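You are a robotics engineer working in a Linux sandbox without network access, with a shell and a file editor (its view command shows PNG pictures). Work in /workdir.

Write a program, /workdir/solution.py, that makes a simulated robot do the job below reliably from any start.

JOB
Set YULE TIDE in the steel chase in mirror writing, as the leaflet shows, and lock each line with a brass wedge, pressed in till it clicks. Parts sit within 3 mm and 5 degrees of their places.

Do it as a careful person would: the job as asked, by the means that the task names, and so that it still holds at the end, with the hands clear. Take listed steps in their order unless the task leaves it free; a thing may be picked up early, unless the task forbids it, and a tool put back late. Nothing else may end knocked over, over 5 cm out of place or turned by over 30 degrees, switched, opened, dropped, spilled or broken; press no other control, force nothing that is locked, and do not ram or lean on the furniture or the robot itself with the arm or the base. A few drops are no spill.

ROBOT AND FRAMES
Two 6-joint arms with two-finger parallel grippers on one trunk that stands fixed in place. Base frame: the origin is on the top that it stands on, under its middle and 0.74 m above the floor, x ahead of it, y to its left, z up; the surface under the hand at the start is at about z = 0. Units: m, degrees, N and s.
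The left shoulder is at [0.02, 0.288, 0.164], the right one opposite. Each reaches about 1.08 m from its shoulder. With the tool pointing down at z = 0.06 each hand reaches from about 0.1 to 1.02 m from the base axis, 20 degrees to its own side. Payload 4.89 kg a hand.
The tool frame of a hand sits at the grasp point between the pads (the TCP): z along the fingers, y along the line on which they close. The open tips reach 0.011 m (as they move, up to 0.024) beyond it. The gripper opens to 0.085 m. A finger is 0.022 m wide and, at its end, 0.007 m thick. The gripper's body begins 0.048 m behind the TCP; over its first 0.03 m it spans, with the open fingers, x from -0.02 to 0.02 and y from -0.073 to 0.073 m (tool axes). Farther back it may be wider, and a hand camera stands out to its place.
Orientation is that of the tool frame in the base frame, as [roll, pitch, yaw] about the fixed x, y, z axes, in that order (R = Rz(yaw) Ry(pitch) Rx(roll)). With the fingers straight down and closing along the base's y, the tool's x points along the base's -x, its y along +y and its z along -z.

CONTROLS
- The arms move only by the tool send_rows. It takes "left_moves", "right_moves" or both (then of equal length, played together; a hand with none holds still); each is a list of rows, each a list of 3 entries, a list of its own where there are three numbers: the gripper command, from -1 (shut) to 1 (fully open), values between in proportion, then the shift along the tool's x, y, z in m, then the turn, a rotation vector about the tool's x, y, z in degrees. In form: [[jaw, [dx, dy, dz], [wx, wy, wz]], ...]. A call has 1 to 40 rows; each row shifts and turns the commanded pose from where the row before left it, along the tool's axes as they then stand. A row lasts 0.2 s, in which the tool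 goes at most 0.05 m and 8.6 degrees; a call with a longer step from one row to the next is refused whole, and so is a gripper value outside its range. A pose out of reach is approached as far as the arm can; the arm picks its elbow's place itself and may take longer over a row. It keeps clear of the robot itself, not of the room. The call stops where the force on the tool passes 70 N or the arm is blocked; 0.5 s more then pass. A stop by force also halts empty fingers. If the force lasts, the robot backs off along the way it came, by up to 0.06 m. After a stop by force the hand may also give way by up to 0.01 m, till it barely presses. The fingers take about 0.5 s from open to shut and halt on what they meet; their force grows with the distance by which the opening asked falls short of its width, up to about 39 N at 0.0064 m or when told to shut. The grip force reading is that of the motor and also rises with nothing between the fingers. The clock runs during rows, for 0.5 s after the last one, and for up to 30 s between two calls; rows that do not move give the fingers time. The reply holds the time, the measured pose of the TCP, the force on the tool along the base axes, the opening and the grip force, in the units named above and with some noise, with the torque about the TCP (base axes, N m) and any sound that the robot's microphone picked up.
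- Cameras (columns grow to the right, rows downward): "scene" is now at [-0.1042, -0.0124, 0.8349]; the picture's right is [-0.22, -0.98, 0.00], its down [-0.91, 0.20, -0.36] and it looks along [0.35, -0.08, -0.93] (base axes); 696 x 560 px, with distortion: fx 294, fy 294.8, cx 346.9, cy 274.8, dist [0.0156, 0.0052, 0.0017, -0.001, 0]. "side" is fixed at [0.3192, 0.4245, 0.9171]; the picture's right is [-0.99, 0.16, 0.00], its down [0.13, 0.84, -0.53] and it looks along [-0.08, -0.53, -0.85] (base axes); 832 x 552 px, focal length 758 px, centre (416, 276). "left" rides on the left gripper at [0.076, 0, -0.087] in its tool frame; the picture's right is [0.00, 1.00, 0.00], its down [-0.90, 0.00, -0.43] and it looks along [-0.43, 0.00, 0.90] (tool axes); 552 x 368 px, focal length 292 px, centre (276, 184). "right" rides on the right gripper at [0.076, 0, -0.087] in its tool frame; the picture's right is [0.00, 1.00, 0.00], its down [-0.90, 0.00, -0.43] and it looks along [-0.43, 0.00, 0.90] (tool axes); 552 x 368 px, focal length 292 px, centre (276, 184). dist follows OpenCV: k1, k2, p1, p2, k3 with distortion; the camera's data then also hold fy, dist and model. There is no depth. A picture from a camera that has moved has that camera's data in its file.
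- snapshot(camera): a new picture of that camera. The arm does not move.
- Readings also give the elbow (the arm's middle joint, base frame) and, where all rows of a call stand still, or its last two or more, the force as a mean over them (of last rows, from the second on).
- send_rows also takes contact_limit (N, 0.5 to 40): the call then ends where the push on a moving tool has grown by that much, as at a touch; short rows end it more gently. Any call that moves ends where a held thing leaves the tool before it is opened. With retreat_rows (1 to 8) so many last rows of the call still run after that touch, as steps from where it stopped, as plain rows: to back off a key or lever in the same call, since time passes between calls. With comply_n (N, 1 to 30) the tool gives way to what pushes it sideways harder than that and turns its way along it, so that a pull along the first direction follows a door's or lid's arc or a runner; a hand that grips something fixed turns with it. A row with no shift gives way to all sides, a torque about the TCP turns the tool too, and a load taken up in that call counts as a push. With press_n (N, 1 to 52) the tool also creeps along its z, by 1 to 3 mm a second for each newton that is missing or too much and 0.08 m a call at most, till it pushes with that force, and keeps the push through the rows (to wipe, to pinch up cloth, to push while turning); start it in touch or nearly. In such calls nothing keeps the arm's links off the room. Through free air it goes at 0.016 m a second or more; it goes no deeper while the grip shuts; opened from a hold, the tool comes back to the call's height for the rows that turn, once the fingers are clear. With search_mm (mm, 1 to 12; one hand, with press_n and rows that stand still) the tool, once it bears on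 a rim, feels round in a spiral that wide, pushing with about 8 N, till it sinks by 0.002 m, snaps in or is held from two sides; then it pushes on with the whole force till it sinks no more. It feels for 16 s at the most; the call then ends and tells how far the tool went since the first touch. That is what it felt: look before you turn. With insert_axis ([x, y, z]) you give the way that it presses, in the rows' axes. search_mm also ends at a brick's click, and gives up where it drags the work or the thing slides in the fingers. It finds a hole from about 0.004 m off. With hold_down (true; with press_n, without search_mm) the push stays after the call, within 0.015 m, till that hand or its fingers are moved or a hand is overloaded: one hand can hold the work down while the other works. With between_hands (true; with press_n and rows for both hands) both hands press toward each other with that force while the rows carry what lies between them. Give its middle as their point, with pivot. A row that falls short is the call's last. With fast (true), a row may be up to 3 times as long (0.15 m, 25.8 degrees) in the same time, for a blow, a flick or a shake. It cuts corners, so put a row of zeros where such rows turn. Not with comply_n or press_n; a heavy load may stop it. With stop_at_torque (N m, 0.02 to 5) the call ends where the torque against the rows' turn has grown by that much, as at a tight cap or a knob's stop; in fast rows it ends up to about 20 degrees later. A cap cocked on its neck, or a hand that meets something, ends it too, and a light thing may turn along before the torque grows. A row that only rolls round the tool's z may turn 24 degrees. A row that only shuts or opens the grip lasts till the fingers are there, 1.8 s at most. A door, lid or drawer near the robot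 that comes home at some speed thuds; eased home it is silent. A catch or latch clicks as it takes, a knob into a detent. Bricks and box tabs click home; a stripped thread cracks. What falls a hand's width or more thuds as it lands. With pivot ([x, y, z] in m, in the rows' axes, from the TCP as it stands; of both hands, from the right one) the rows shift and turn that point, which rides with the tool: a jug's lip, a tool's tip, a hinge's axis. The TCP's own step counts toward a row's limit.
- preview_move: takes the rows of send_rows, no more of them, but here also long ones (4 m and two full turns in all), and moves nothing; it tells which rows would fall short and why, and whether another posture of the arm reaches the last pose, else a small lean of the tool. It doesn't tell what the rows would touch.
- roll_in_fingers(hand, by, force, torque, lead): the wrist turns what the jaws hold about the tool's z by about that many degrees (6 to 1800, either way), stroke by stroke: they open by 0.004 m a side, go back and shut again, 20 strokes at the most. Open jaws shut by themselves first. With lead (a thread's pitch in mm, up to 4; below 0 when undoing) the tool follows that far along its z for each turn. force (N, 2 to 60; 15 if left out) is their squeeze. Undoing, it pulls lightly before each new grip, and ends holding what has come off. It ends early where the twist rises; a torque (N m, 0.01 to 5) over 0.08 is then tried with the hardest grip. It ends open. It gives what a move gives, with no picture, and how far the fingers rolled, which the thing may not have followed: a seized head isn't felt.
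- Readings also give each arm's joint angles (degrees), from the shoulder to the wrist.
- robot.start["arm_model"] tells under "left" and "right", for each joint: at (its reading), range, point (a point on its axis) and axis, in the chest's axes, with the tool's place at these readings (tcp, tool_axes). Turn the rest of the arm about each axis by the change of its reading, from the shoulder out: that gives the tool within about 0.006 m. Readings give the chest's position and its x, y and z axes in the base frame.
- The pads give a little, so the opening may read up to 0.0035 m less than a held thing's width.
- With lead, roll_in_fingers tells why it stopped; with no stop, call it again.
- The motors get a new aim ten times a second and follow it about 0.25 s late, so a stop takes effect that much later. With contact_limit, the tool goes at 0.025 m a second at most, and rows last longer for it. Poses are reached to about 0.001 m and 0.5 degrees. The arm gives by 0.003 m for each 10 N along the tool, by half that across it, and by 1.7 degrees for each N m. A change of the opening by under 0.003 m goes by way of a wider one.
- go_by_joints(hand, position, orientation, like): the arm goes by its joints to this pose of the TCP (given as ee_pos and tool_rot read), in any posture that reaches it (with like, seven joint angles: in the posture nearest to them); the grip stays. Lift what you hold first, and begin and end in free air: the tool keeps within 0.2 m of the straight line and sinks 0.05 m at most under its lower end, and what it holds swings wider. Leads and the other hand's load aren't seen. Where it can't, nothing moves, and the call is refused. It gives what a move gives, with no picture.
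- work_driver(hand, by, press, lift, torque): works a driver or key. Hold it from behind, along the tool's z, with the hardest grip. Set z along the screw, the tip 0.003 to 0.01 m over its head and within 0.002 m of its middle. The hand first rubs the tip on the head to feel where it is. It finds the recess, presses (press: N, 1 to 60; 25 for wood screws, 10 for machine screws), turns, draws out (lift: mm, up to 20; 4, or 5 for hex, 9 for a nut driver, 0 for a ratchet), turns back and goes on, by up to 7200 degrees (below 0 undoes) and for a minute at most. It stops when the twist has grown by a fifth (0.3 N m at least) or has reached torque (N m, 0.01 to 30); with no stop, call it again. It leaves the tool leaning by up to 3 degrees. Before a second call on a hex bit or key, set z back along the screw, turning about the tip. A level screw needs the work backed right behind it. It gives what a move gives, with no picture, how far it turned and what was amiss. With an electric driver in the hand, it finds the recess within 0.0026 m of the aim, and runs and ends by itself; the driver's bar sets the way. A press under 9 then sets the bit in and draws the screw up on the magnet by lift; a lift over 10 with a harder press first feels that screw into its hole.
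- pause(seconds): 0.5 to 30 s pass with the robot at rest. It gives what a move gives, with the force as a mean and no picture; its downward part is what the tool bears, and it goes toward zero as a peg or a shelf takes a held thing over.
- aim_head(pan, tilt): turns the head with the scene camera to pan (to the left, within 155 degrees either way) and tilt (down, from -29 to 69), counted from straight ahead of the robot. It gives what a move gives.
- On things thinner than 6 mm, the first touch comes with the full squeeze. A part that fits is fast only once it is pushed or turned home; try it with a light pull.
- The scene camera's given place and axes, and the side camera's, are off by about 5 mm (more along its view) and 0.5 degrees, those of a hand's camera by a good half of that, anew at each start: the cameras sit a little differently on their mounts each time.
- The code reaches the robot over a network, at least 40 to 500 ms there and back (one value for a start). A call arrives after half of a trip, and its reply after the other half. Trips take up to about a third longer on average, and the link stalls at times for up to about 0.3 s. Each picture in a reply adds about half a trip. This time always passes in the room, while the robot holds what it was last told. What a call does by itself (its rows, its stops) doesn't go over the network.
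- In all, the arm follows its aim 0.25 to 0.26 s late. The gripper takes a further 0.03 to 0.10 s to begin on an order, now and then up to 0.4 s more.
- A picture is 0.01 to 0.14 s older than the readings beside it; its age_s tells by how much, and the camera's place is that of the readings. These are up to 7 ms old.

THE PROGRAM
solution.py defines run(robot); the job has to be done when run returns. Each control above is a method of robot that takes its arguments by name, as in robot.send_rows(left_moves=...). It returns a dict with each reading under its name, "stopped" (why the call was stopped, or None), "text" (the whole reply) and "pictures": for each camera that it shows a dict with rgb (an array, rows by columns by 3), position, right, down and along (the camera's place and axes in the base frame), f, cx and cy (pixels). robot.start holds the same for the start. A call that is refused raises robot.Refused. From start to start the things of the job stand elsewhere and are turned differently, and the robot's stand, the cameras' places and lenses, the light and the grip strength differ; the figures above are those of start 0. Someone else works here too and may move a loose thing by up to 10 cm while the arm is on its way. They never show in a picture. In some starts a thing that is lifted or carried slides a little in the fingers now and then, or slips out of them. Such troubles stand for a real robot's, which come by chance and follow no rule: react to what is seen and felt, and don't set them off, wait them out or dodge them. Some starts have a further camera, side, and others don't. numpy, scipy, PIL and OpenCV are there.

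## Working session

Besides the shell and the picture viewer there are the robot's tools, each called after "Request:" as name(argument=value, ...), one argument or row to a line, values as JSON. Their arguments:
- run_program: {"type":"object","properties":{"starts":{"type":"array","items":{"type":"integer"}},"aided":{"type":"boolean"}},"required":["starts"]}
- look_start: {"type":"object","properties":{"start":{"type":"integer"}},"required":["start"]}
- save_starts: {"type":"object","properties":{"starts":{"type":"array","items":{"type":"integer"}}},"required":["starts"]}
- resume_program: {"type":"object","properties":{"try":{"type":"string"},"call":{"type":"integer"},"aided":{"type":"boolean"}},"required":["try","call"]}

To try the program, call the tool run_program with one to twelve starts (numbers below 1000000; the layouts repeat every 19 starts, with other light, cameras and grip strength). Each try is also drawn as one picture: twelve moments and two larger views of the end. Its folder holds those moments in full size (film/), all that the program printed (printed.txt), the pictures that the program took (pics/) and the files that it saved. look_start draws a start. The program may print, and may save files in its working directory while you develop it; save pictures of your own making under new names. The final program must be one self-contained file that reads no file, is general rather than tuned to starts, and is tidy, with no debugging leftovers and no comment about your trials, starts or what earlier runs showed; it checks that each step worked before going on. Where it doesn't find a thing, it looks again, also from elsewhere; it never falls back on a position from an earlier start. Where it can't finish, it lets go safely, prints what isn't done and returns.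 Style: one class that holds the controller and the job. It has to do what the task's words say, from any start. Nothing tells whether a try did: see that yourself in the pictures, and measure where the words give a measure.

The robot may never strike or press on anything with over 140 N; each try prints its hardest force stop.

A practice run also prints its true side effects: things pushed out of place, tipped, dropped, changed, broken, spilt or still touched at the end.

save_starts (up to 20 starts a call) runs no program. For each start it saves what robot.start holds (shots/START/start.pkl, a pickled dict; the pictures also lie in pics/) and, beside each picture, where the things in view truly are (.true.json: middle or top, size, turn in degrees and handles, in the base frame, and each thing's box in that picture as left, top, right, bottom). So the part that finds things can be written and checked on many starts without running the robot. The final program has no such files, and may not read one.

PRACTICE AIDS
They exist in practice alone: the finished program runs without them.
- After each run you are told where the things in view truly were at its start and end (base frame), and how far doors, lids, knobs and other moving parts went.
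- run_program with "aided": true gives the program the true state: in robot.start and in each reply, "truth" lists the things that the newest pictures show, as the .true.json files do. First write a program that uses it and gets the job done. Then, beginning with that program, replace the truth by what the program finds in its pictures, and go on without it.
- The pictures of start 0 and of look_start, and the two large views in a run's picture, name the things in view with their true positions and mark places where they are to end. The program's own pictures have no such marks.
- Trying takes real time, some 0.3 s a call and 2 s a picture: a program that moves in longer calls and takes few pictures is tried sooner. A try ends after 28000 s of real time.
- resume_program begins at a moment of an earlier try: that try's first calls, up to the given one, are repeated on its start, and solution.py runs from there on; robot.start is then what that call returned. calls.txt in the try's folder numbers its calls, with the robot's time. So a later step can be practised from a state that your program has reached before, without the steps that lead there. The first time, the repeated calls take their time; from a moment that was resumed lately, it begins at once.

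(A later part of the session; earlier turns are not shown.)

```bash
cd /workdir; sed -n 340,660p dev/parts/60_controller.py
```

```text
        if not part or part.quality < 0.5:
            return None
        self.loose = [part] + [other for other in self.loose if distance_from([part], other.pose[:3, 3]) > 0.005]
        return part

    def find(self, name):
        """A loose part of this name, just seen from close by; one that lies in the chase comes
        first. A block that has fallen over is hard to read, so one that may be it will do."""
        def promise(part):
            in_chase = box_distance(part.pose[:3, 3], self.chase, SHAPES["chase"].half + Z) < 0
            return part.odds.get(name, 0) + 0.2 * in_chase

        for again in range(4):
            if again and self.surveys < MOST_SURVEYS:
                self.survey()
            for guess in sorted(self.loose, key=promise, reverse=True)[:3]:
                if guess.odds.get(name, 0) > 0.75 and (part := self.inspect(guess)):
                    if part.name == name or (tilt_of(part.pose) > 45 and part.odds.get(name, 0) > 0.85):
                        return part
                    part.odds = {part.name: 1}
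        raise RuntimeError(f"no {name} is to be seen")

    def follow_chase(self, views):
        """Checks that the chase is where it was, and keeps up with a small shift."""
        held = [make_part(self.held.name, self.tool() @ self.held.pose)] if self.held else []
        seen = patches(views, self.chase[:3, 3], 0.13, self.type_set() + held, 0.0009)
        fit = refine("chase", self.chase[None], seen, (0.005, 0.005, 0, 0, 0, 3), WIDE_SEARCH)
        if fit.quality < 0.4 and fit.shown > 0.3:
            self.loose = []
            raise RuntimeError("the chase is not where it was")
        metres, degrees = difference(fit.pose, self.chase)
        if fit.quality > 0.75 and not self.held and (metres > 0.002 or degrees > 1):
            self.chase = fit.pose

    def is_in_place(self, part, slot):
        metres, degrees = difference(part.pose @ likenesses(part.name), self.chase @ slot.pose)
        return part.name == slot.name and ((metres < 0.0025) & (degrees < 4)).any()

    def is_seated(self, slot, views):
        pose = self.chase @ slot.pose
        others = [thing for thing in self.things() if difference(thing.pose, pose)[0] > 0.001]
        fit = refine(slot.name, pose[None], patches(views, pose[:3, 3], 0.04, others), LYING_FLAT)
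        return fit.quality > 0.5 and self.is_in_place(fit, slot)

    def misplaced(self, slots):
        """Those of these slots whose parts are not seen to sit in them."""
        middle, views = self.chase[:3, 3], []
        for side in (SIDE[self.hand] * Y, -X, -SIDE[self.hand] * Y):
            if slots and (view := self.look(middle, middle + 0.08 * side + 0.18 * Z)):
                views.append(view)
                self.follow_chase(views)
                slots = [slot for slot in slots if not self.is_seated(slot, views)]
        return slots

    def proofread(self):
        """Checks the open end of the line; a block that is out of its place counts as loose again."""
        for slot in reversed([slot for slot in self.slots if slot.filled]):
            if slot.name == WEDGE or not self.misplaced([slot]):
                break
            slot.filled = False
            self.loose.insert(0, make_part(slot.name, self.chase @ slot.pose))

    # ------------------------------------------------------------ handling

    def rate(self, part, poses, grasps, width, costs, slot=None):
        """The ways in which either hand can make these grasps of the part, with their costs."""
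        ways, tools = [], poses @ grasps
        costs = costs + (lean_of(tools) / 60) ** 2
        for tool in self.shunned:
            metres, degrees = difference(tool, tools)
            costs = costs + 15 * ((metres < 0.01) & (degrees < 15))
        stations = [tools, backed_off(tools)] + ([self.chase @ slot.pose @ grasps] if slot else [])
        reaching = {(hand, raised): np.max([self.reaching_cost(hand, at, raised) for at in stations], 0)
                    + difference(self.aims[hand], tools)[1] / 360 for hand, raised in product(SIDE, (False, True))
                    if not raised or SIDE[hand] * part.pose[1, 3] < -0.1}
        for spare, cost in ((0.014, 0), (0.008, 1)):
            gaps = self.hand_gap(tools, gripping_balls(width, width + spare), part)
            for hand, raised in reaching:
                totals = costs + cost + 2 * tightness(gaps - 0.0003, 0.005) + reaching[hand, raised]
                ways += [SimpleNamespace(cost=totals[i], hand=hand, raised=raised, pose=poses[i], tool=tools[i],
                                         slot=slot, width=width, opening=width + spare)
                         for i in np.argsort(totals)[:4] if totals[i] < np.inf]
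        return ways

    def ways_to_take(self, part, slot=None):
        """Ways to take a part, the best first: to set it at once, or else to lay it down better."""
        half, ways = SHAPES[part.name].half, []
        if slot and slot.name == part.name and tilt_of(part.pose) < 45:
            poses, grasps = map(np.array, zip(*product(part.pose @ likenesses(part.name), setting_grasps(part.name))))
            ways = self.rate(part, poses, grasps, 2 * half[1], 0, slot)
            yield from sorted((way for way in ways if way.cost < 10), key=lambda way: way.cost)
        ways = [way for way in ways if way.cost >= 10]
        for axis, width in enumerate(2 * half):
            grasps, holds = shifting_grasps(part.name, axis)
            balls = gripping_balls(width, width + 0.014)
            costs = 1 / np.maximum(holds, 0.1) - 1 + resting_costs(part.name, grasps, balls)
            usable = (holds > 0.16) & (costs < np.inf) & (lean_of(part.pose @ grasps) < MOST_LEAN)
            if usable.any():
                ways += self.rate(part, np.array([part.pose] * usable.sum()), grasps[usable], width, costs[usable])
        yield from sorted(ways, key=lambda way: way.cost)

    def pick_up(self, part, slot):
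        """Lifts a part; True if it is held so that it can be set in the slot."""
        for way in self.ways_to_take(part, slot):
            self.use(way.hand, way.raised)
            self.grip(way.opening)
            if self.travel(backed_off(way.tool), way.tool):
                break
        else:
            part.odds = {}
            raise RuntimeError(f"there is no way to take the {part.name}")
        seen = patches([self.picture()], part.pose[:3, 3], 0.05, self.things(but=part))
        fit = refine(part.name, part.pose[None], seen, LYING_FLAT)
        metres, degrees = difference(fit.pose, part.pose)
        if fit.quality < 0.3 or metres > 0.004 or degrees > 6:
            raise RuntimeError(f"the {part.name} is not where it was")
        if self.creep(0.6 * way.tool + 0.4 * backed_off(way.tool)):
            self.feel(way.tool)
        reached = not self.reply["stopped"] or difference(self.tool(), way.tool)[0] < 0.0015
        if not reached or not way.slot:
            self.shunned.append(way.tool)
        if not reached:
            raise RuntimeError(f"the fingers met something at the {part.name}")
        self.grip(0)
        if abs(self.width() - way.width) > 0.004:
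            raise RuntimeError(f"the fingers missed the {part.name}")
        pose = inv(self.tool()) @ way.pose
        axis = pose[:3, np.abs(pose[1, :3]).argmax()]
        pose = nudge(pose, np.r_[-pose[1, 3] * Y, swing(axis, np.sign(axis[1]) * Y)])
        self.held = SimpleNamespace(name=part.name, pose=pose, width=self.width(), touched_early=False)
        self.forget(part)
        self.move(backed_off(way.tool))
        return way.slot is not None

    def release(self):
        opening, self.held = self.held.width + 0.011, None
        self.grip(opening)
        self.move(backed_off(self.aims[self.hand]))

    def ways_to_lay(self):
        """Poses on free spots of the mat in which the held part can be laid, the best first."""
        name, mat, ways = self.held.name, self.room.mat, []
        spots = MAP_POINTS[::6, ::6].reshape(-1, 3) + 0.02 * Z
        space = np.minimum(self.space_at(spots), 0.025 - box_distance(spots, mat.pose, mat.half + Z))
        costs = 3 * tightness(space - 0.03, 0.03) + norm(spots - self.tool()[:3, 3], axis=1)
        index, yaws = grid(np.argsort(costs)[:40], np.arange(0, 360, 30)).T
        balls = gripping_balls(self.held.width, self.held.width + 0.011)
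        for steps, attitude in RESTS:
            poses = shift(spots[index]) @ turn(Z, yaws) @ attitude
            poses[:, 2, 3] = MAT_TOP + depth_below(name, attitude)
            tools = poses @ inv(self.held.pose)
            if lean_of(tools[0]) < MOST_LEAN + 10:
                totals = (10 * steps + costs[index] + tightness(self.hand_gap(tools, balls) + 0.002, 0.01)
                          + self.reaching_cost(self.hand, np.array([tools, backed_off(tools)]), self.raised).max(0)
                          + difference(self.tool(), tools)[1] / 180)
                for yaw in np.unique(yaws):
                    i = np.where(yaws == yaw, totals, np.inf).argmin()
                    part = make_part(name, poses[i])
                    if yaws[i] == yaw and totals[i] < np.inf:
                        ways.append(SimpleNamespace(cost=totals[i], part=part, steps=steps))
        ways.sort(key=lambda way: way.cost)
        for way in ways:
            if any(then.cost < 10 * way.steps for then in self.ways_to_take(way.part, self.next_slot())):
                yield way.part
        yield from (way.part for way in ways)

    def put_down(self):
        """Lays the held part on the mat, upright if the grip allows it. If it touches early at
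        two spots, it hangs low in the fingers and is let go there."""
        for part in self.ways_to_lay():
            tool = part.pose @ inv(self.held.pose)
            if self.travel(backed_off(tool), tool):
                break
        else:
            raise RuntimeError(f"there is no way to lay down the {self.held.name}")
        self.loose.insert(0, part)
        if self.feel(shift(0.016 * Z) @ tool, 0.005):
            self.feel(shift(-0.004 * Z) @ tool, 0.001, 3)
        if self.tool()[2, 3] > tool[2, 3] + 0.01 and not self.held.touched_early:
            part.odds, self.held.touched_early = {}, True
            raise RuntimeError("something lies on the spot")
        self.release()

    def insert(self, slot):
        """Sets the held part into its pocket and pushes a block up against the line; False if it
        does not go in."""
        def tool_at(height):
            gap = 0.0005 if slot.name == WEDGE else 0.008
            return self.chase @ shift([-gap, 0, height]) @ slot.pose @ inv(self.held.pose)

        def offset():
            return (inv(self.chase @ slot.pose) @ self.tool() @ self.held.pose)[:3, 3]

        if not self.travel(tool_at(HOVER), tool_at(0)):
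            raise RuntimeError("there is no way to the chase")
        self.follow_chase([self.picture()])
        if not (self.creep(tool_at(0.03)) and self.creep(tool_at(0.014))):
            return False
        self.feel(tool_at(-0.003))
        for search in ({}, {"search_mm": 2}, {"search_mm": 4}):
            if offset()[2] > 0.0055 and not self.clicked:
                self.stay(3, press_n=8, **search)
                self.move(shift(ARM_GIVE * self.reply[f"{self.hand}_wrist_force"]) @ self.aims[self.hand])
                if offset()[2] > 0.002:
                    self.feel(shift(-(offset()[2] + 0.003) * Z) @ self.aims[self.hand])
        if offset()[2] > 0.006 and not self.clicked:
            return False
        if slot.name != WEDGE:
            self.move(shift(0.0025 * Z) @ self.aims[self.hand])
            for _ in range(4):
                if offset()[0] < -0.002:
                    self.feel(shift((0.004 - offset()[0]) * self.chase[:3, 0]) @ self.aims[self.hand], 0.001)
            if abs(offset()[1]) < 0.0025:   # the block in the pocket tells where that is
                self.chase = self.chase @ shift(offset()[1] * Y)
        self.release()
        return True

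    def lock(self, slot):
        """Presses the wedge home with the shut fingertips, clear of the block beside it; False
        if it has not clicked."""
        wedge = make_part(WEDGE, self.chase @ slot.pose)
        self.loose.insert(0, wedge)
        tools = wedge.pose @ shift([-0.006, 0, SHAPES[WEDGE].top + tip_reach(0)]) @ pointing_down([0, 180])
        for hand, tool in sorted(product(SIDE, tools), key=lambda way: self.reaching_cost(*way)
                                 + difference(self.aims[way[0]], way[1])[1] / 90):
            self.use(hand)
            self.grip(0)
            if self.travel(backed_off(tool), tool):
                break
        else:
            raise RuntimeError("there is no way to the wedge")
        if self.creep(shift(0.015 * Z) @ tool):
            self.feel(shift(-0.002 * Z) @ tool)
            for force in (15, 30, 45):
                self.stay(3, press_n=force)
                if self.clicked:
                    break
        self.move(backed_off(self.aims[self.hand]))
        locked, self.clicked = self.clicked, False
        if locked:
            self.forget(wedge)
        return locked

    def free_hand(self):
        """Lifts the hand clear and lays down anything that it holds."""
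        if not self.held and self.openings[self.hand] == 0:
            self.grip(min(self.width() + 0.011, OPEN))
        self.rise(0.11)
        if self.held:
            self.put_down()

    # ------------------------------------------------------------ the job

    def step(self):
        """Sets the next part, or else lays it where it can be taken better."""
        self.free_hand()
        slot = self.next_slot()
        part = self.find(slot.name)
        if self.is_in_place(part, slot):
            self.forget(part)
            slot.filled = slot.name != WEDGE or self.lock(slot)
        elif self.pick_up(part, slot):
            slot.filled = self.insert(slot) and (slot.name != WEDGE or self.lock(slot))
            self.free_hand()
            self.proofread()
        else:
            return
        if not slot.filled:
            raise RuntimeError(f"the {slot.name} is not in its place")

    def begin(self):
        for hand in SIDE:
            self.hand = hand
            self.rise(PARK_HEIGHT)
        self.park_both()

    def read_over(self):
        for slot in self.misplaced(self.slots):
            slot.filled = False

    def withdraw(self):
        self.free_hand()
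        self.park_both()

    def let_go(self):
        """Sets the held part down right under the hand."""
        self.feel(shift(-self.tool()[2, 3] * Z) @ self.aims[self.hand], 0.003)
        self.release()

    def attempt(self, action):
        """False if the action failed, was refused, or had pictures that show too little to work on."""
        try:
            action()
        except (RuntimeError, self.robot.Refused, ValueError, cv2.error) as trouble:
            print(f"Setback: {trouble}.")
            return False
        return True

    def run(self):
        setbacks = not self.attempt(self.begin)
        for _ in range(MOST_STEPS):
            if self.wanted() and setbacks < MOST_SETBACKS:
                setbacks += not self.attempt(self.step)
        if not self.wanted():
            self.attempt(self.read_over)
        for _ in range(3):
            if self.attempt(self.withdraw):
                break
            if self.held:
                self.attempt(self.let_go)
        print(f"Not set: {', '.join(self.wanted())}." if self.wanted() else "Both lines are set and locked.")


def run(robot):
    Typesetter(robot).run()
```

```bash
cd /workdir; ls runs/025_start218 runs/025_start218/film; ls runs/025_start218/pics | wc -l; cat runs/025_start218/printed.txt; head -5 runs/025_start218/calls.txt; cat dev/devrun.py | head -60; cat dev/stub.py; cat dev/logged.py | head -120
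```

```text
runs/025_start218:
calls.txt
film
film.png
pics
printed.txt
solution.py

runs/025_start218/film:
00_0s.png
01_82s.png
02_177s.png
03_405s.png
04_773s.png
05_1061s.png
06_1453s.png
07_1987s.png
08_2743s.png
09_3216s.png
10_3753s.png
11_4291s.png
1062
Setback: the Y slipped out of the fingers.
Setback: the I slipped out of the fingers.
Setback: there is no way to take the I.
Setback: there is no way to take the I.
Setback: there is no way to take the I.
Setback: there is no way to take the I.
Setback: there is no way to take the I.
Setback: there is no way to take the I.
Setback: there is no way to take the I.
Setback: there is no way to take the I.
Setback: there is no way to take the I.
Setback: there is no way to take the I.
Setback: there is no way to take the I.
Setback: there is no way to take the I.
Setback: there is no way to take the I.
Setback: there is no way to take the I.
Not set: I, D, E, wedge.
1 1.1 s send_rows
2 1.2 s preview_move
3 2.6 s send_rows
4 2.7 s preview_move
5 5.3 s send_rows
"""dev only: runs sol.py with a log of calls and a trace of what it decides"""
import sys,pickle,time,traceback,os,zlib
os.environ.setdefault('OMP_NUM_THREADS','1'); os.environ.setdefault('OPENBLAS_NUM_THREADS','1')
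sys.path.insert(0,'/workdir/dev')
import sol
from sol import *
cv2.setNumThreads(1)
np.set_printoptions(suppress=True,precision=4,linewidth=170)
class Logged:
    def __init__(s,robot):
        s._r=robot; s.start=robot.start; s.Refused=robot.Refused; s.n=0; s.truth=None; s.f=open('calls.pkl','wb'); s.put('start',{},{k:v for k,v in robot.start.items() if k!='pictures'})
    def put(s,*a): pickle.dump(a,s.f); s.f.flush()
    def __getattr__(s,n):
        f=getattr(s._r,n)
        def g(**kw):
            r=f(**kw); s.n+=1; s.put(n,kw,r)
            if n=='snapshot' and r.get('truth'): s.truth=r['truth']
            if n=='preview_move' and 'every row' not in r['text']: say('preview:',r['text'][:150])
            if n=='send_rows':
                if r['stopped'] and 'contact_limit' not in kw: say('stopped:',str(r['stopped'])[:110])
                for l in r['text'].split('\n'):
                    if 'heard' in l or 'leant' in l: say('text:',l[:150])
            return r
        return g
def read_log(p):
    L=[]
    with open(p,'rb') as f:
        while True:
            try: L.append(pickle.load(f))
            except EOFError: return L
class Replay:
    Refused=KeyError
    def __init__(s,p,stop=None): s.L=read_log(p); s.start=s.L[0][2]; s.n=0; s.truth=None; s.stop=stop
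    def __getattr__(s,n):
        def g(**kw):
            s.n+=1
            if s.n>=len(s.L) or s.n==s.stop: raise EOFError('end of log')
            m,k,r=s.L[s.n]
            if m!=n: raise EOFError(f'diverged at {s.n}: {m} vs {n}')
            if n=='snapshot' and r.get('truth'): s.truth=r['truth']
            return r
        return g
ROBOT=None; OUT=None
def say(*a): print('[%d]'%ROBOT.n,*a,file=OUT,flush=True)
def name_of(t):
    n=t['name']; return 'wedge' if 'wedge' in n else n.split()[1].upper() if 'block' in n else 'chase' if 'chase' in n else None
def versus(name,pose):
    T=[t for t in ROBOT.truth or [] if name_of(t) not in(None,'chase')]
    if not T: return ''
    t=min(T,key=lambda t:norm(t['centre']-pose[:3,3])); dy=(np.degrees(np.arctan2(pose[1,0],pose[0,0]))-t['yaw']+90)%180-90
    return '| true %s t%d err %s dyaw %.1f'%(name_of(t),t['tilt'],((pose[:3,3]-t['centre'])*1e3).round(1),dy)
_refine=sol.refine
def traced(name,starts,seen,doubt,*a):
    fit=_refine(name,starts,seen,doubt,*a); who=sys._getframe(1).f_code.co_name
    if who in('pick_up','follow_held','follow_chase','is_seated','confirm'):
        d=inv(starts[0])@fit.pose
        if who!='is_seated' or fit.quality<0.62 or norm(d[:3,3])>0.0017 or norm(rotation_of(d))>2:
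            say('   ',who,name,'q%.2f'%fit.quality,'d',(d[:3,3]*1e3).round(1),rotation_of(d).round(1),versus(name,fit.pose) if who=='follow_held' else '')
    return fit
sol.refine=traced
import sys
sys.path.insert(0,'/workdir/dev')
import devrun
def run(robot): devrun.run(robot)
import pickle
class Logged:
    """dev only: records every call"""
    def __init__(s,robot):
        s._r=robot; s.start=robot.start; s.Refused=robot.Refused; s.calls=[('start',{},{k:v for k,v in robot.start.items() if k!='pictures'})]
    def __getattr__(s,n):
        f=getattr(s._r,n)
        def g(**kw):
            r=f(**kw); s.calls.append((n,kw,r if n=='snapshot' else {k:v for k,v in r.items() if k!='pictures'})); return r
        return g
    def save(s): pickle.dump(s.calls,open('calls.pkl','wb'))
```

```bash
cd /workdir; grep -n "snapshot" runs/025_start218/calls.txt | sed -n 60,130p | tr '\n' ';'; echo; ls runs/025_start218/pics | sed -n 1,12p;  ls runs/025_start218/pics | grep -c png; sed -n 60,140p dev/devrun.py; cat dev/mont.py; cat dev/parts/40_vision.py | sed -n 75,266p
```

```text
281:281 419.3 s snapshot;292:292 436.9 s snapshot;312:312 466.5 s snapshot;317:317 470.4 s snapshot;323:323 479.6 s snapshot;328:328 485.3 s snapshot;339:339 500.9 s snapshot;362:362 530.4 s snapshot;367:367 534.4 s snapshot;371:371 538.4 s snapshot;379:379 552.1 s snapshot;384:384 562.2 s snapshot;402:402 589.9 s snapshot;406:406 596.4 s snapshot;411:411 601.4 s snapshot;422:422 616.7 s snapshot;439:439 641.5 s snapshot;444:444 646.3 s snapshot;448:448 650.4 s snapshot;453:453 656.5 s snapshot;464:464 672.7 s snapshot;487:487 705.5 s snapshot;494:494 715.4 s snapshot;498:498 721.9 s snapshot;504:504 735.1 s snapshot;509:509 751.0 s snapshot;527:527 779.9 s snapshot;531:531 786.8 s snapshot;544:544 807.0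 s snapshot;555:555 823.2 s snapshot;594:594 880.4 s snapshot;598:598 885.3 s snapshot;603:603 891.4 s snapshot;614:614 907.6 s snapshot;633:633 936.3 s snapshot;638:638 941.5 s snapshot;642:642 944.4 s snapshot;655:655 963.8 s snapshot;676:676 996.8 s snapshot;682:682 1004.1 s snapshot;686:686 1008.3 s snapshot;690:690 1012.5 s snapshot;696:696 1018.2 s snapshot;700:700 1022.4 s snapshot;704:704 1029.2 s snapshot;709:709 1041.9 s snapshot;713:713 1052.0 s snapshot;717:717 1056.6 s snapshot;721:721 1061.3 s snapshot;725:725 1066.4 s snapshot;729:729 1069.7 s snapshot;733:733 1073.3 s snapshot;737:737 1077.2 s snapshot;743:743 1087.4 s snapshot;747:747 1091.7 s snapshot;751:751 1095.5 s snapshot;755:755 1100.8 s snapshot;759:759 1105.0 s snapshot;763:763 1110.2 s snapshot;767:767 1113.9 s snapshot;771:771 1117.5 s snapshot;775:775 1121.5 s snapshot;779:779 1154.8 s snapshot;783:783 1162.5 s snapshot;789:789 1180.0 s snapshot;793:793 1189.8 s snapshot;797:797 1202.0 s snapshot;802:802 1218.4 s snapshot;808:808 1225.7 s snapshot;812:812 1230.7 s snapshot;816:816 1236.5 s snapshot;
000_left.json
000_left.png
000_right.json
000_right.png
000_scene.json
000_scene.png
000_side.json
000_side.png
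010_right.json
010_right.png
017_left.json
017_left.png
531
sol.refine=traced
class Dev(Typesetter):
    only_survey=False
    def survey(s):
        t=time.process_time(); super().survey()
        say('SURVEY',s.surveys,'cpu %.0f'%(time.process_time()-t),'chase',s.chase[:2,3],'%.2f'%rotation_of(s.chase)[2],' '.join('%s(%.0f,%.0f t%.0f q%.2f)'%(p.name,*p.pose[:2,3]*1e3,tilt_of(p.pose),p.quality) for p in s.loose))
        if OUT.name=='trace.txt': pickle.dump((s.room,s.loose,s.chase,s.mounts),open('room%d.pkl'%s.surveys,'wb'))
        if s.only_survey: raise EOFError('survey only')
    def look(s,target,eye,*a):
        v=super().look(target,eye,*a)
        if v is None or norm(v.camera[:3,3]-eye)>0.07: say('    look from',np.round(eye,2),'->',v and v.camera[:3,3].round(2))
        return v
    def identify(s,guess,spot,views):
        p,sure=super().identify(guess,spot,views)
        say('  identify',len(views),p.name,'t%.0f q%.2f'%(tilt_of(p.pose),p.quality),'sure' if sure else 'unsure',p.pose[:3,3].round(3),{k:round(float(v),2) for k,v in p.odds.items() if v>0.8 and k!=p.name},versus(p.name,p.pose))
        return p,sure
    def ways_to_take(s,part,slot=None):
        top=sys._getframe(1).f_code.co_name=='pick_up'
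        for way in super().ways_to_take(part,slot):
            G=inv(way.pose)@way.tool
            if top: say('  way %s %s c%.1f %s lean%.0f ax%d sp%.0f'%(part.name,way.hand+'^'*way.raised,way.cost,'SET' if way.slot else 'shift',lean_of(way.tool),np.abs(G[:3,1]).argmax(),(way.opening-way.width)*1e3))
            yield way
    def send(s,poses,**kw):
        ok=super().send(poses,**kw)
        if s.slot is not None and s.held and ('press_n' in kw or kw.get('contact_limit') and (not ok or s.tool()[2,3]<0.055)) or 'press_n' in kw:
            o=(inv(s.chase@s.slot.pose)@s.tool()@(s.held.pose if s.held else np.eye(4)))
            say('    ','search' if 'search_mm' in kw else 'press' if 'press_n' in kw else 'feel',ok,(o[:3,3]*1e3).round(1),rotation_of(o).round(1) if s.held else '',s.reply[s.hand+'_wrist_force'],str(s.reply['stopped'] or '')[:90] if 'press_n' in kw else '')
        return ok
    def picture(s):
        v=super().picture()
        if s.held and ROBOT.truth:
            P=s.tool()@s.held.pose; T=[t for t in ROBOT.truth if name_of(t) not in(None,'chase')]
            t=min(T,key=lambda t:norm(t['centre']-P[:3,3])); d=(t['centre']-P[:3,3])@s.tool()[:3,:3]*1e3
            if norm(d)>1.8 or abs(t['tilt']-tilt_of(P))>2.5: say('    SLID',name_of(t),d.round(1),'tilt',t['tilt'],'vs %.0f'%tilt_of(P),'yaw',t['yaw'])
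        return v
    slot=None
    def insert(s,slot):
        s.slot=slot; say('INSERT',slot.name,s.hand,'clock %.0f'%s.reply['clock']); return super().insert(slot)
    def step(s):
        s.slot=None
        try: super().step()
        except RuntimeError as e: say('SETBACK',e); raise
    def put_down(s):
        super().put_down(); p=s.loose[0]; say('LAID',p.name,p.pose[:3,3].round(3),'t%.0f lean%.0f'%(tilt_of(p.pose),lean_of(s.tool())))
def run(robot,only_survey=False):
    global ROBOT,OUT
    ROBOT=Logged(robot); OUT=open('trace.txt','w'); t=Dev(ROBOT); t.only_survey=only_survey; t0=time.time()
    try: t.run()
    except EOFError: pass
    except Exception: print(traceback.format_exc()[-1200:])
    print('calls',ROBOT.n,'clock',t.reply['clock'],'real %.0f cpu %.0f'%(time.time()-t0,time.process_time()))
def replay(folder,stop=None,cls=Dev,quiet=False):
    global ROBOT,OUT
    ROBOT=Replay(folder+'/calls.pkl',stop); OUT=open('/dev/null','w') if quiet else sys.stdout; t=cls(ROBOT)
    try: t.run()
    except EOFError as e: print(e)
    return t
import cv2,numpy as np
ims=[]
for s in range(19):
    im=cv2.imread(f'shots/{s}/pics/000_side.png')
    im=cv2.resize(im,(624,414),interpolation=cv2.INTER_AREA)
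    cv2.putText(im,str(s),(5,25),0,0.9,(0,0,255),2)
    ims.append(im)
ims.append(ims[0]*0)
for k in range(2):
    a=ims[k*9:k*9+9]
    cv2.imwrite(f'tmp/side{k}.png',np.vstack([np.hstack(a[i*3:i*3+3]) for i in range(3)]))
    return cv2.Scharr(image, -1, 1, 0) / 32, cv2.Scharr(image, -1, 0, 1) / 32


def depths_of(things, patch):
    """How far ahead the nearest of these things is at each pixel of the patch (1 m: none is)."""
    size = len(patch.clear)
    rays = np.float32((grid(range(size), range(size), [0])[:, [1, 0, 2]] - size / 2 + 0.01) / patch.focal)
    rays[:, 2] = 1
    depths = np.ones(size * size, np.float32)
    for pose, half in boxes_of(things):
        eye = np.float32(inv(pose) @ patch.camera)
        near_and_far = np.float32([-half - 0.001, half + 0.001] - eye[:3, 3])[..., None] / (eye[:3, :3] @ rays.T + 1e-9)
        enter, leave = near_and_far.min(0).max(0), near_and_far.max(0).min(0)
        depths = np.where((0 < enter) & (enter < leave), np.minimum(depths, enter), depths)
    return depths.reshape(size, size)


def patches(views, centre, radius, known=(), pitch=0.0007, most=None):
    """Squares of the best views, all of one scale and looking straight at centre. They tell what
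    the known things hide, and where the edges of known parts may mislead a search."""
    size, found = 2 * int(radius / pitch), []
    known = [thing for thing in known if thing.quality > FIRM and distance_from([thing], centre) < radius + 0.05]
    for view in views:
        ray = centre - view.camera[:3, 3]
        camera = turn(swing(view.camera[:3, 2], ray)) @ view.camera
        camera[:3, 3] = view.camera[:3, 3]
        focal = norm(ray) / pitch
        lens = np.array([[focal, 0, size / 2], [0, focal, size / 2], [0, 0, 1]])
        warp = lens @ camera[:3, :3].T @ view.camera[:3, :3] @ inv(view.lens)
        clear = cv2.warpPerspective(view.clear, warp, (size, size), flags=cv2.INTER_NEAREST)
        share = clear[size // 4:-size // 4, size // 4:-size // 4].mean()
        if ray @ view.camera[:3, 2] > 0 and share > 0.2:
            found.append(SimpleNamespace(
                view=view, camera=camera, focal=focal, pitch=pitch, warp=warp, maps={},
                clear=clear.astype(np.float32), worth=(share * camera[2, 2]) ** 2 / focal))
    found = sorted(found, key=lambda patch: -patch.worth)[:most]
    for patch in found:
        rgb = cv2.warpPerspective(patch.view.rgb, patch.warp, (size, size), flags=cv2.INTER_CUBIC,
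                                  borderMode=cv2.BORDER_REPLICATE)
        patch.colours = colours(rgb, patch.view.gains)
        patch.depths = patch.clear * depths_of(known, patch)
        patch.misleading = depths_of([thing for thing in known if thing.name != "chase"], patch) < 1
    return found


def edge_maps(patch, colour, spread=0):
    """Per pixel: the way across any edge (its angle doubled), and the way in which the colour
    grows; both are about 1 long on a clear edge."""
    if (colour, spread) not in patch.maps:
        gx, gy = slopes(blur(patch.colours.picture, 0.8))
        energy = (gx ** 2 + gy ** 2).sum(-1)
        scale = np.sqrt(energy * (2 * blur(energy, 3) + 0.012 ** 2)) + 0.004 ** 2
        cx, cy = slopes(blur(getattr(patch.colours, colour), 0.8))
        contrast = np.sqrt(2 * blur(cx ** 2 + cy ** 2, 3) + 0.04 ** 2)
        maps = np.dstack([(gx ** 2 - gy ** 2).sum(-1) / scale, 2 * (gx * gy).sum(-1) / scale,
                          cx / contrast, cy / contrast]).astype(np.float32) * patch.clear[..., None]
        if spread:
            maps[patch.misleading] *= 0.4
        patch.maps[colour, spread] = blur(maps, spread) if spread else maps
    return patch.maps[colour, spread]


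def outlines(name, poses, patch):
    """The edge samples that the patch would show of the thing at each pose: whose they are,
    their pixels and normals there, what counts as evidence, and how they move with the pose."""
    shape = SHAPES[name]
    points, stretches, lefts, rights, weights = np.split(shape.edges, 5, axis=1)
    local = (inv(patch.camera) @ poses).astype(np.float32)
    eye = inv(local)[:, :3, 3]
    left, right = (np.float32(eye @ faces.T > dot(points, faces)) for faces in (lefts, rights))
    plain = np.where(left == right, left * weights[:, 1], weights[:, 0])
    signed = (left - right) * weights[:, 2] * ((unit(eye)[:, 2:] > 0.3) | (shape.colour != "ink"))
    owner, sample = np.nonzero(plain + np.abs(signed))
    plain, signed = plain[owner, sample], signed[owner, sample]
    arms, along = ((v @ local[:, :3, :3].swapaxes(1, 2))[owner, sample] for v in (points, stretches))
    spots = arms + local[owner, :3, 3]
    rays = spots[:, :2] / spots[:, 2:]
    dx, dy = (along[:, :2] - rays * along[:, 2:]).T
    length = np.hypot(dx, dy) + 1e-9
    nx, ny = dy / length, -dx / length
    pixels = (rays * patch.focal + len(patch.clear) / 2).astype(np.float32)
    normals = np.column_stack([nx, ny])
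    pull = np.column_stack([normals, -dot(normals, rays)]) * patch.focal / spots[:, 2:]
    in_sight = spots[:, 2] < cv2.remap(patch.depths, pixels[None], None, cv2.INTER_NEAREST)[0]
    worth = plain + np.abs(signed)
    signs = np.column_stack([plain * (nx * nx - ny * ny), plain * 2 * nx * ny, signed * nx, signed * ny])
    return SimpleNamespace(
        owner=owner, pixels=pixels, normals=normals, signs=(signs / worth[:, None]).astype(np.float32),
        length=length * worth * in_sight, pull=pull @ patch.camera[:3, :3].T, arms=arms @ patch.camera[:3, :3].T)


def response(edges, maps, offsets):
    """How well the maps bear out each edge sample, at each of these offsets in pixels."""
    u, v = (edges.pixels[:, i, None] + offsets[..., i].astype(np.float32) for i in (0, 1))
    values = cv2.remap(maps, u, v, cv2.INTER_LINEAR)
    return sum(values[..., i] * edges.signs[:, i, None] for i in range(4))


def scan(name, poses, shifts, seen, most):
    """The likeliest of these poses, each moved by the best of the shifts."""
    merits = np.zeros((len(poses), len(shifts)))
    for patch in seen:
        edges = outlines(name, poses, patch)
        offsets = shifts @ patch.camera[:3, :2] / patch.pitch
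        found = response(edges, edge_maps(patch, SHAPES[name].colour, 2.5), offsets)
        merits += ((edges.owner == np.arange(len(poses))[:, None]) * edges.length) @ (found - 0.06)
    best = np.argsort(-merits.max(1))[:most]
    return shift(shifts[merits.argmax(1)[best]]) @ poses[best], merits.max(1)[best]


def nudge(poses, steps):
    """The poses shifted and turned (m, degrees) about their own origins."""
    moved = turn(steps[..., 3:]) @ poses
    moved[..., :3, 3] = poses[..., :3, 3] + steps[..., :3]
    return moved


def refine(name, starts, seen, doubt, windows=(4, 3, 3, 2, 2, 1.5, 1.5)):
    """Draws the thing's edges onto those in the patches, from each start; gives the best fit.
    doubt tells how far it may shift and turn: six widths, or six such steps as rows."""
    freedom = np.diag(doubt) if np.ndim(doubt) == 1 else doubt
    moves, poses = np.zeros((len(starts), 6)), starts
    for window in windows:
        reach = np.linspace(-2, 2, 2 * int(1.5 * window) + 3) * window
        stiffness, force = np.tile(np.eye(6), (len(starts), 1, 1)), -moves
        found, shown = np.zeros((2, len(starts)))
        for patch in seen:
            edges = outlines(name, poses, patch)
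            strength = response(edges, edge_maps(patch, SHAPES[name].colour),
                                reach[:, None] * edges.normals[:, None])
            peaks = np.maximum(strength, 0) ** 3 * np.exp(-0.5 * (reach / window) ** 2)
            miss = peaks @ reach / (peaks.sum(1) + 1e-6)
            levers = np.hstack([edges.pull, np.radians(np.cross(edges.arms, edges.pull))]) @ freedom.T
            owned = (edges.owner == np.arange(len(starts))[:, None]) * edges.length
            weighted = (owned * np.sqrt(peaks.max(1)) / (0.002 * window ** 2))[:, None] * levers.T
            stiffness, force = stiffness + weighted @ levers, force + weighted @ miss
            found, shown = found + owned @ strength[:, len(reach) // 2], shown + owned.sum(1)
        moves = moves + np.linalg.solve(stiffness, force[..., None])[..., 0]
        poses = nudge(starts, moves @ freedom)
    best = np.argmax(found - 0.3 * shown)
    return SimpleNamespace(name=name, pose=poses[best], merit=found[best] - 0.3 * shown[best],
                           quality=found[best] / (shown[best] + 0.03), shown=shown[best])


def ground_point(view, pixels, height):
    """Where the rays through pixels pass this height."""
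    rays = np.column_stack([pixels, np.ones(len(pixels))]) @ inv(view.lens).T @ view.camera[:3, :3].T
    return view.camera[:3, 3] + rays * (height - view.camera[2, 3]) / rays[:, 2:]


def square(reach, step):
    """Level shifts up to reach either way."""
    steps = np.arange(-round(reach / step), round(reach / step) + 1) * step
    return grid(steps, steps, [0])


def find_chase(views, last_seen):
    """Tries the place where the chase was last seen, and each small red mark as its triangle."""
    fits, doubt = [], (0.005, 0.005, 0, 0, 0, 3)
    for view in views:
        if last_seen is not None:
            fits.append(refine("chase", last_seen[None], patches([view], last_seen[:3, 3], 0.18, pitch=0.0015), doubt))
        red = colours(view.rgb, view.gains).red * view.clear > 0.5
        _, _, boxes, middles = cv2.connectedComponentsWithStats(red.astype(np.uint8))
        for mark in ground_point(view, middles[(boxes[:, 4] > 25) & (boxes[:, 4] < 600)], CHASE_TOP):
            seen = patches([view], mark, 0.18, pitch=0.0015)
            poses = shift(mark * [1, 1, 0]) @ turn(Z, np.arange(0, 360, 4)) @ shift(-0.062 * Y)
            fits.append(refine("chase", scan("chase", poses, square(0.003, 0.003), seen, 2)[0], seen, doubt))
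    return max((fit for fit in fits if fit.quality > 0.65), key=lambda fit: fit.merit, default=None)


def calibrate(views, chase):
    """The chase's pose and each camera's true place on its mount, from views of the chase."""
    corners = grid([-0.07, 0.07], [-0.06, 0.06], [CHASE_TOP])
    sightings = []
    for view in views:
        seen = patches([view], chase[:3, 3], 0.13, pitch=0.0009)
        fit = refine("chase", chase[None], seen, (0.005,) * 3 + (0.5,) * 3, WIDE_SEARCH)
        if fit.quality > 0.7 and fit.shown > 0.9:
            sightings.append((view, project(view, place(fit.pose, corners))[0]))

    def unpack(x):
        mounts = {hand: shift(y[:3] / 1000) @ turn(y[3:]) for hand, y in zip(SIDE, x[3:].reshape(2, 6))}
        return chase @ shift([x[0] / 1000, x[1] / 1000, 0]) @ turn(Z, x[2]), mounts

    def errors(x):
        pose, mounts = unpack(x)
        misses = [project(SimpleNamespace(camera=view.camera @ mounts[view.hand], lens=view.lens),
                          place(pose, corners))[0] - pixels for view, pixels in sightings]
        return np.r_[np.ravel(misses) / 0.3, x[3:] / np.tile([3, 3, 3, 0.3, 0.3, 0.3], 2)]

    return unpack(least_squares(errors, np.zeros(15), loss="soft_l1").x)
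```

```bash
cd /workdir; sed -n 650,690p runs/025_start218/calls.txt | tr '\n' ';'; echo; ls runs/025_start218/pics | grep png | awk -F_ '$1>=630 && $1<=830' | tr '\n' ' '; cat > tmp/m218.py <<'E'
import cv2,numpy as np,glob,sys
ids=sys.argv[2:]
ims=[]
for i in ids:
    f=glob.glob(f'{sys.argv[1]}/pics/{i}_*.png')[0]
    im=cv2.imread(f); cv2.putText(im,i,(5,25),0,0.8,(0,0,255),2); ims.append(im)
while len(ims)%3: ims.append(ims[0]*0)
cv2.imwrite('tmp/m.png',np.vstack([np.hstack(ims[i:i+3]) for i in range(0,len(ims),3)]))
E
python tmp/m218.py runs/025_start218 638 642 655 676 779 783 789 793 797
```

```text
650 955.6 s send_rows;651 956.6 s send_rows;652 956.7 s preview_move;653 962.6 s send_rows;654 963.7 s pause;655 963.8 s snapshot;656 966.3 s send_rows;657 967.5 s send_rows;658 968.7 s send_rows;659 969.9 s send_rows;660 973.3 s send_rows;661 974.9 s send_rows;662 976.3 s send_rows;663 976.4 s preview_move;664 980.9 s send_rows;665 982.0 s send_rows;666 983.5 s send_rows;667 983.6 s preview_move;668 987.5 s send_rows;669 987.6 s preview_move;670 991.6 s send_rows;671 991.7 s preview_move;672 992.5 s send_rows;673 992.6 s preview_move;674 995.6 s send_rows;675 996.7 s pause;676 996.8 s snapshot;677 997.2 s preview_move;678 1000.0 s send_rows;679 1000.1 s preview_move;680 1002.9 s send_rows;681 1004.0 s pause;682 1004.1 s snapshot;683 1004.9 s preview_move;684 1007.1 s send_rows;685 1008.2 s pause;686 1008.3 s snapshot;687 1008.7 s preview_move;688 1011.3 s send_rows;689 1012.4 s pause;690 1012.5 s snapshot;
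644_right.png 648_right.png 653_right.png 665_right.png 684_left.png 689_left.png 693_left.png 707_right.png 728_right.png 734_left.png 739_left.png 743_left.png 749_right.png 753_right.png 757_right.png 762_right.png 766_right.png 770_right.png 775_right.png 779_right.png 783_right.png 787_right.png 791_right.png 797_left.png 801_left.png 805_left.png 809_left.png 813_left.png 817_left.png 821_left.png 826_left.png 830_left.png Traceback (most recent call last):
  File "/workdir/tmp/m218.py", line 5, in <module>
    f=glob.glob(f'{sys.argv[1]}/pics/{i}_*.png')[0]
      ~~~~~~~~~~~~~~~~~~~~~~~~~~~~~~~~~~~~~~~~~~^^^
IndexError: list index out of range
```

View /workdir/tmp/m.png

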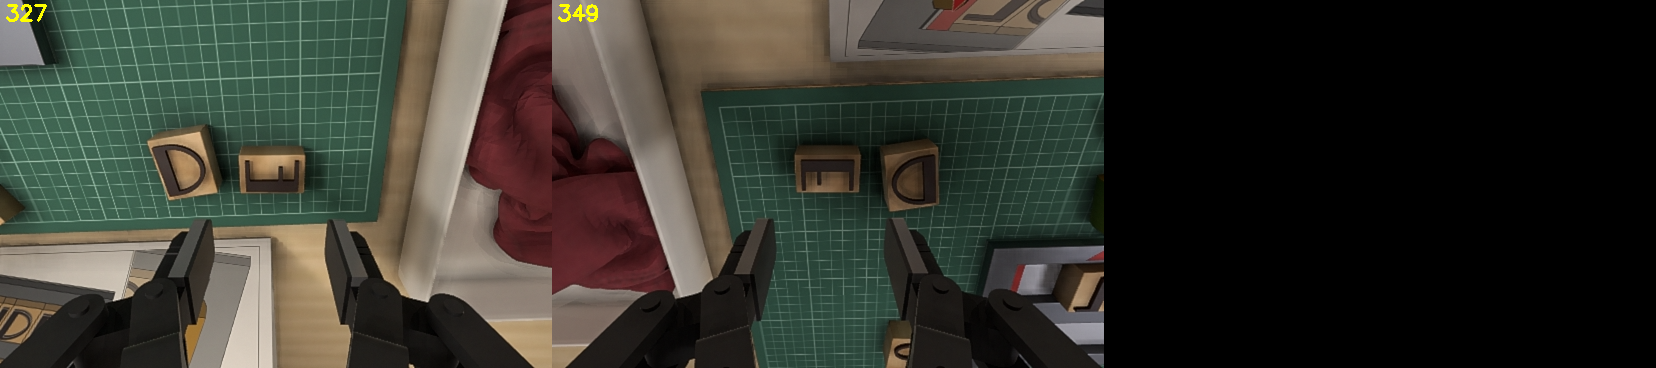

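```bash
cd /workdir; ls runs/025_start218/pics | grep png | awk -F_ '$1>=830 && $1<=900' | tr '\n' ' '; python tmp/m218.py runs/025_start218 648 653 665 684 689 693 707 728 734 739 743 749
```

```text
830_left.png 834_left.png 838_left.png 845_right.png 849_right.png 853_right.png 858_right.png 864_left.png 868_left.png 872_left.png 879_right.png 883_right.png 887_right.png 892_right.png 896_right.png 900_right.png 
```

View /workdir/tmp/m.png

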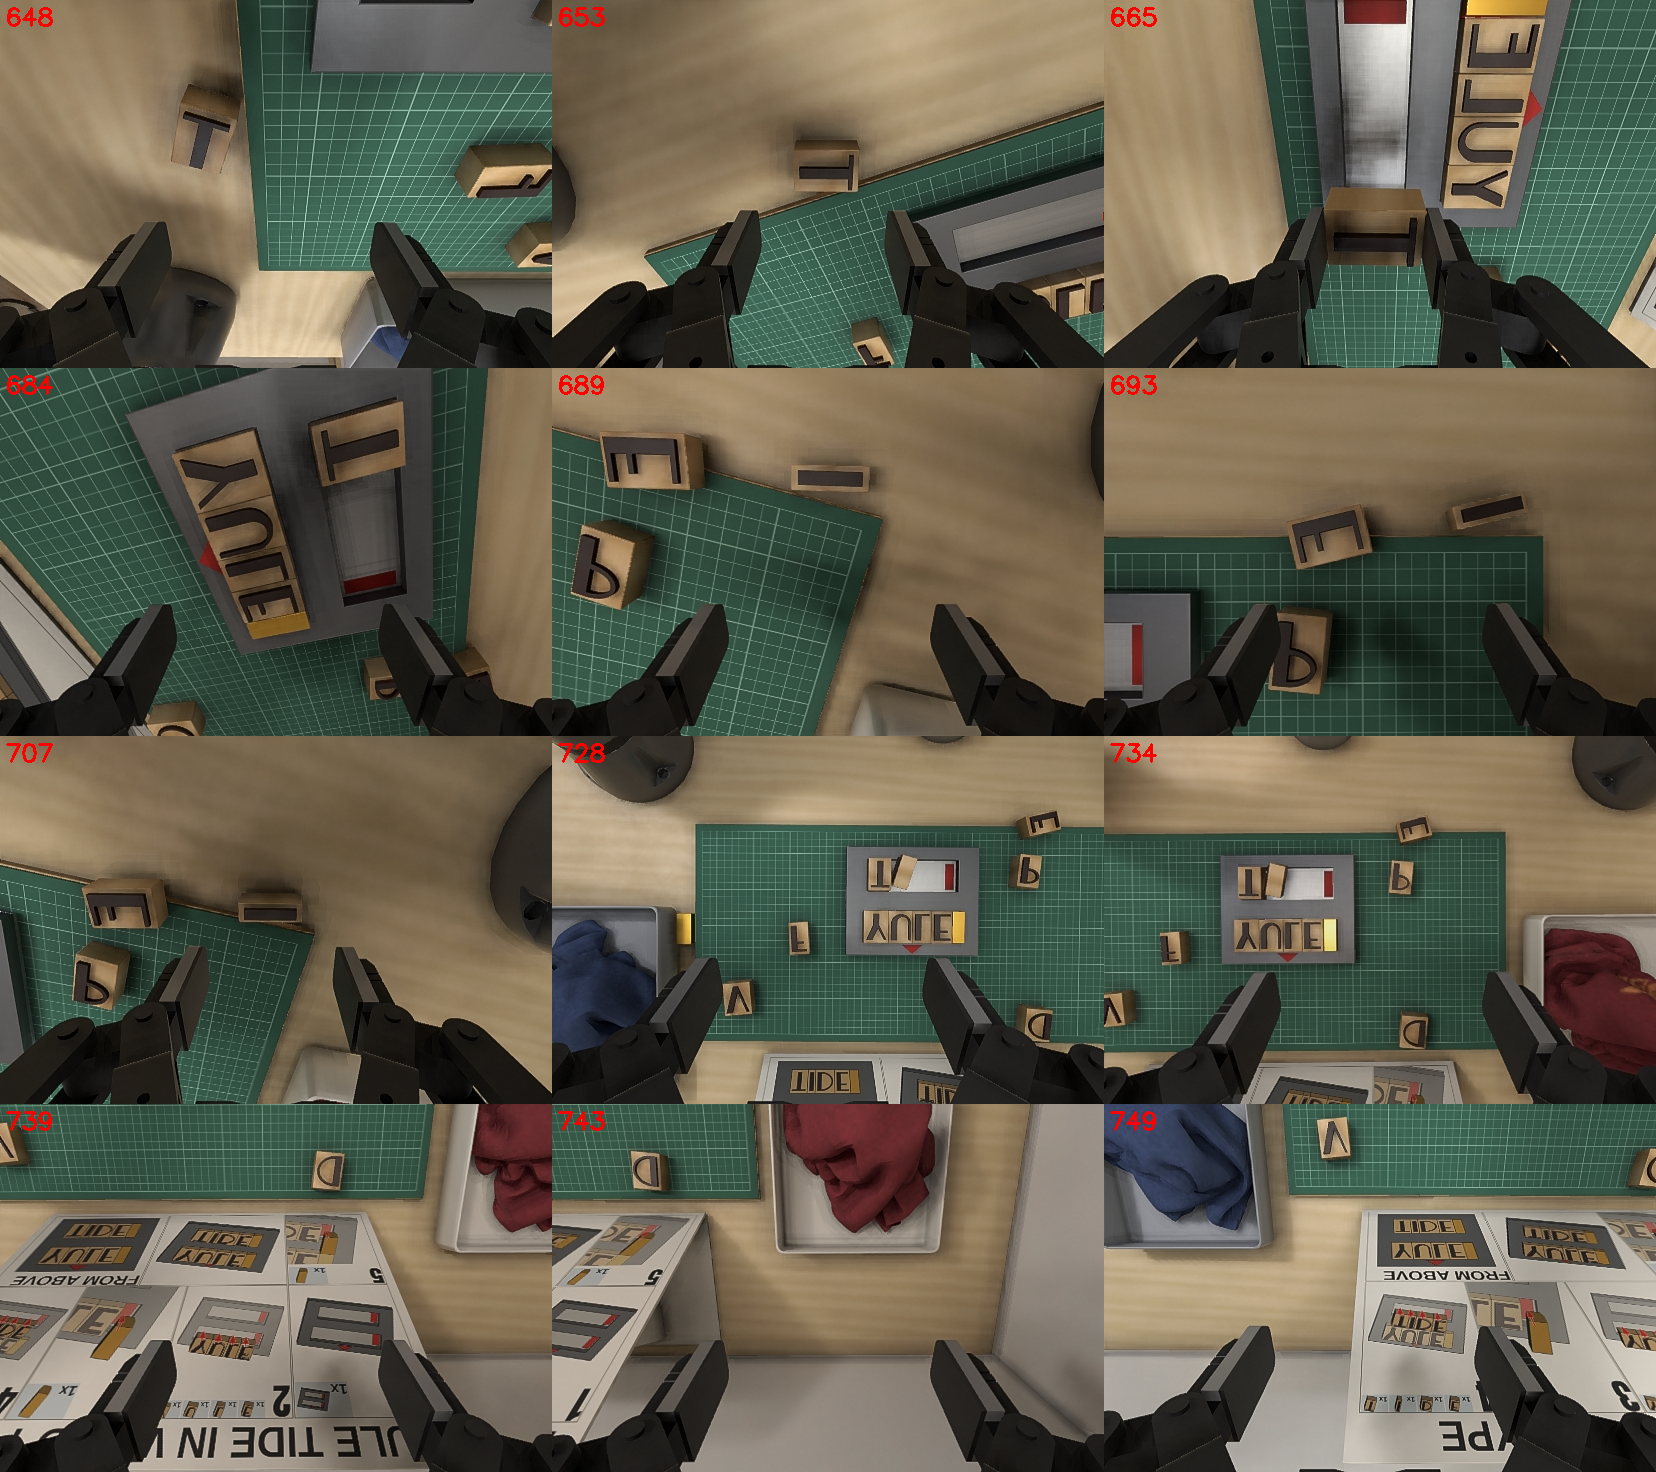

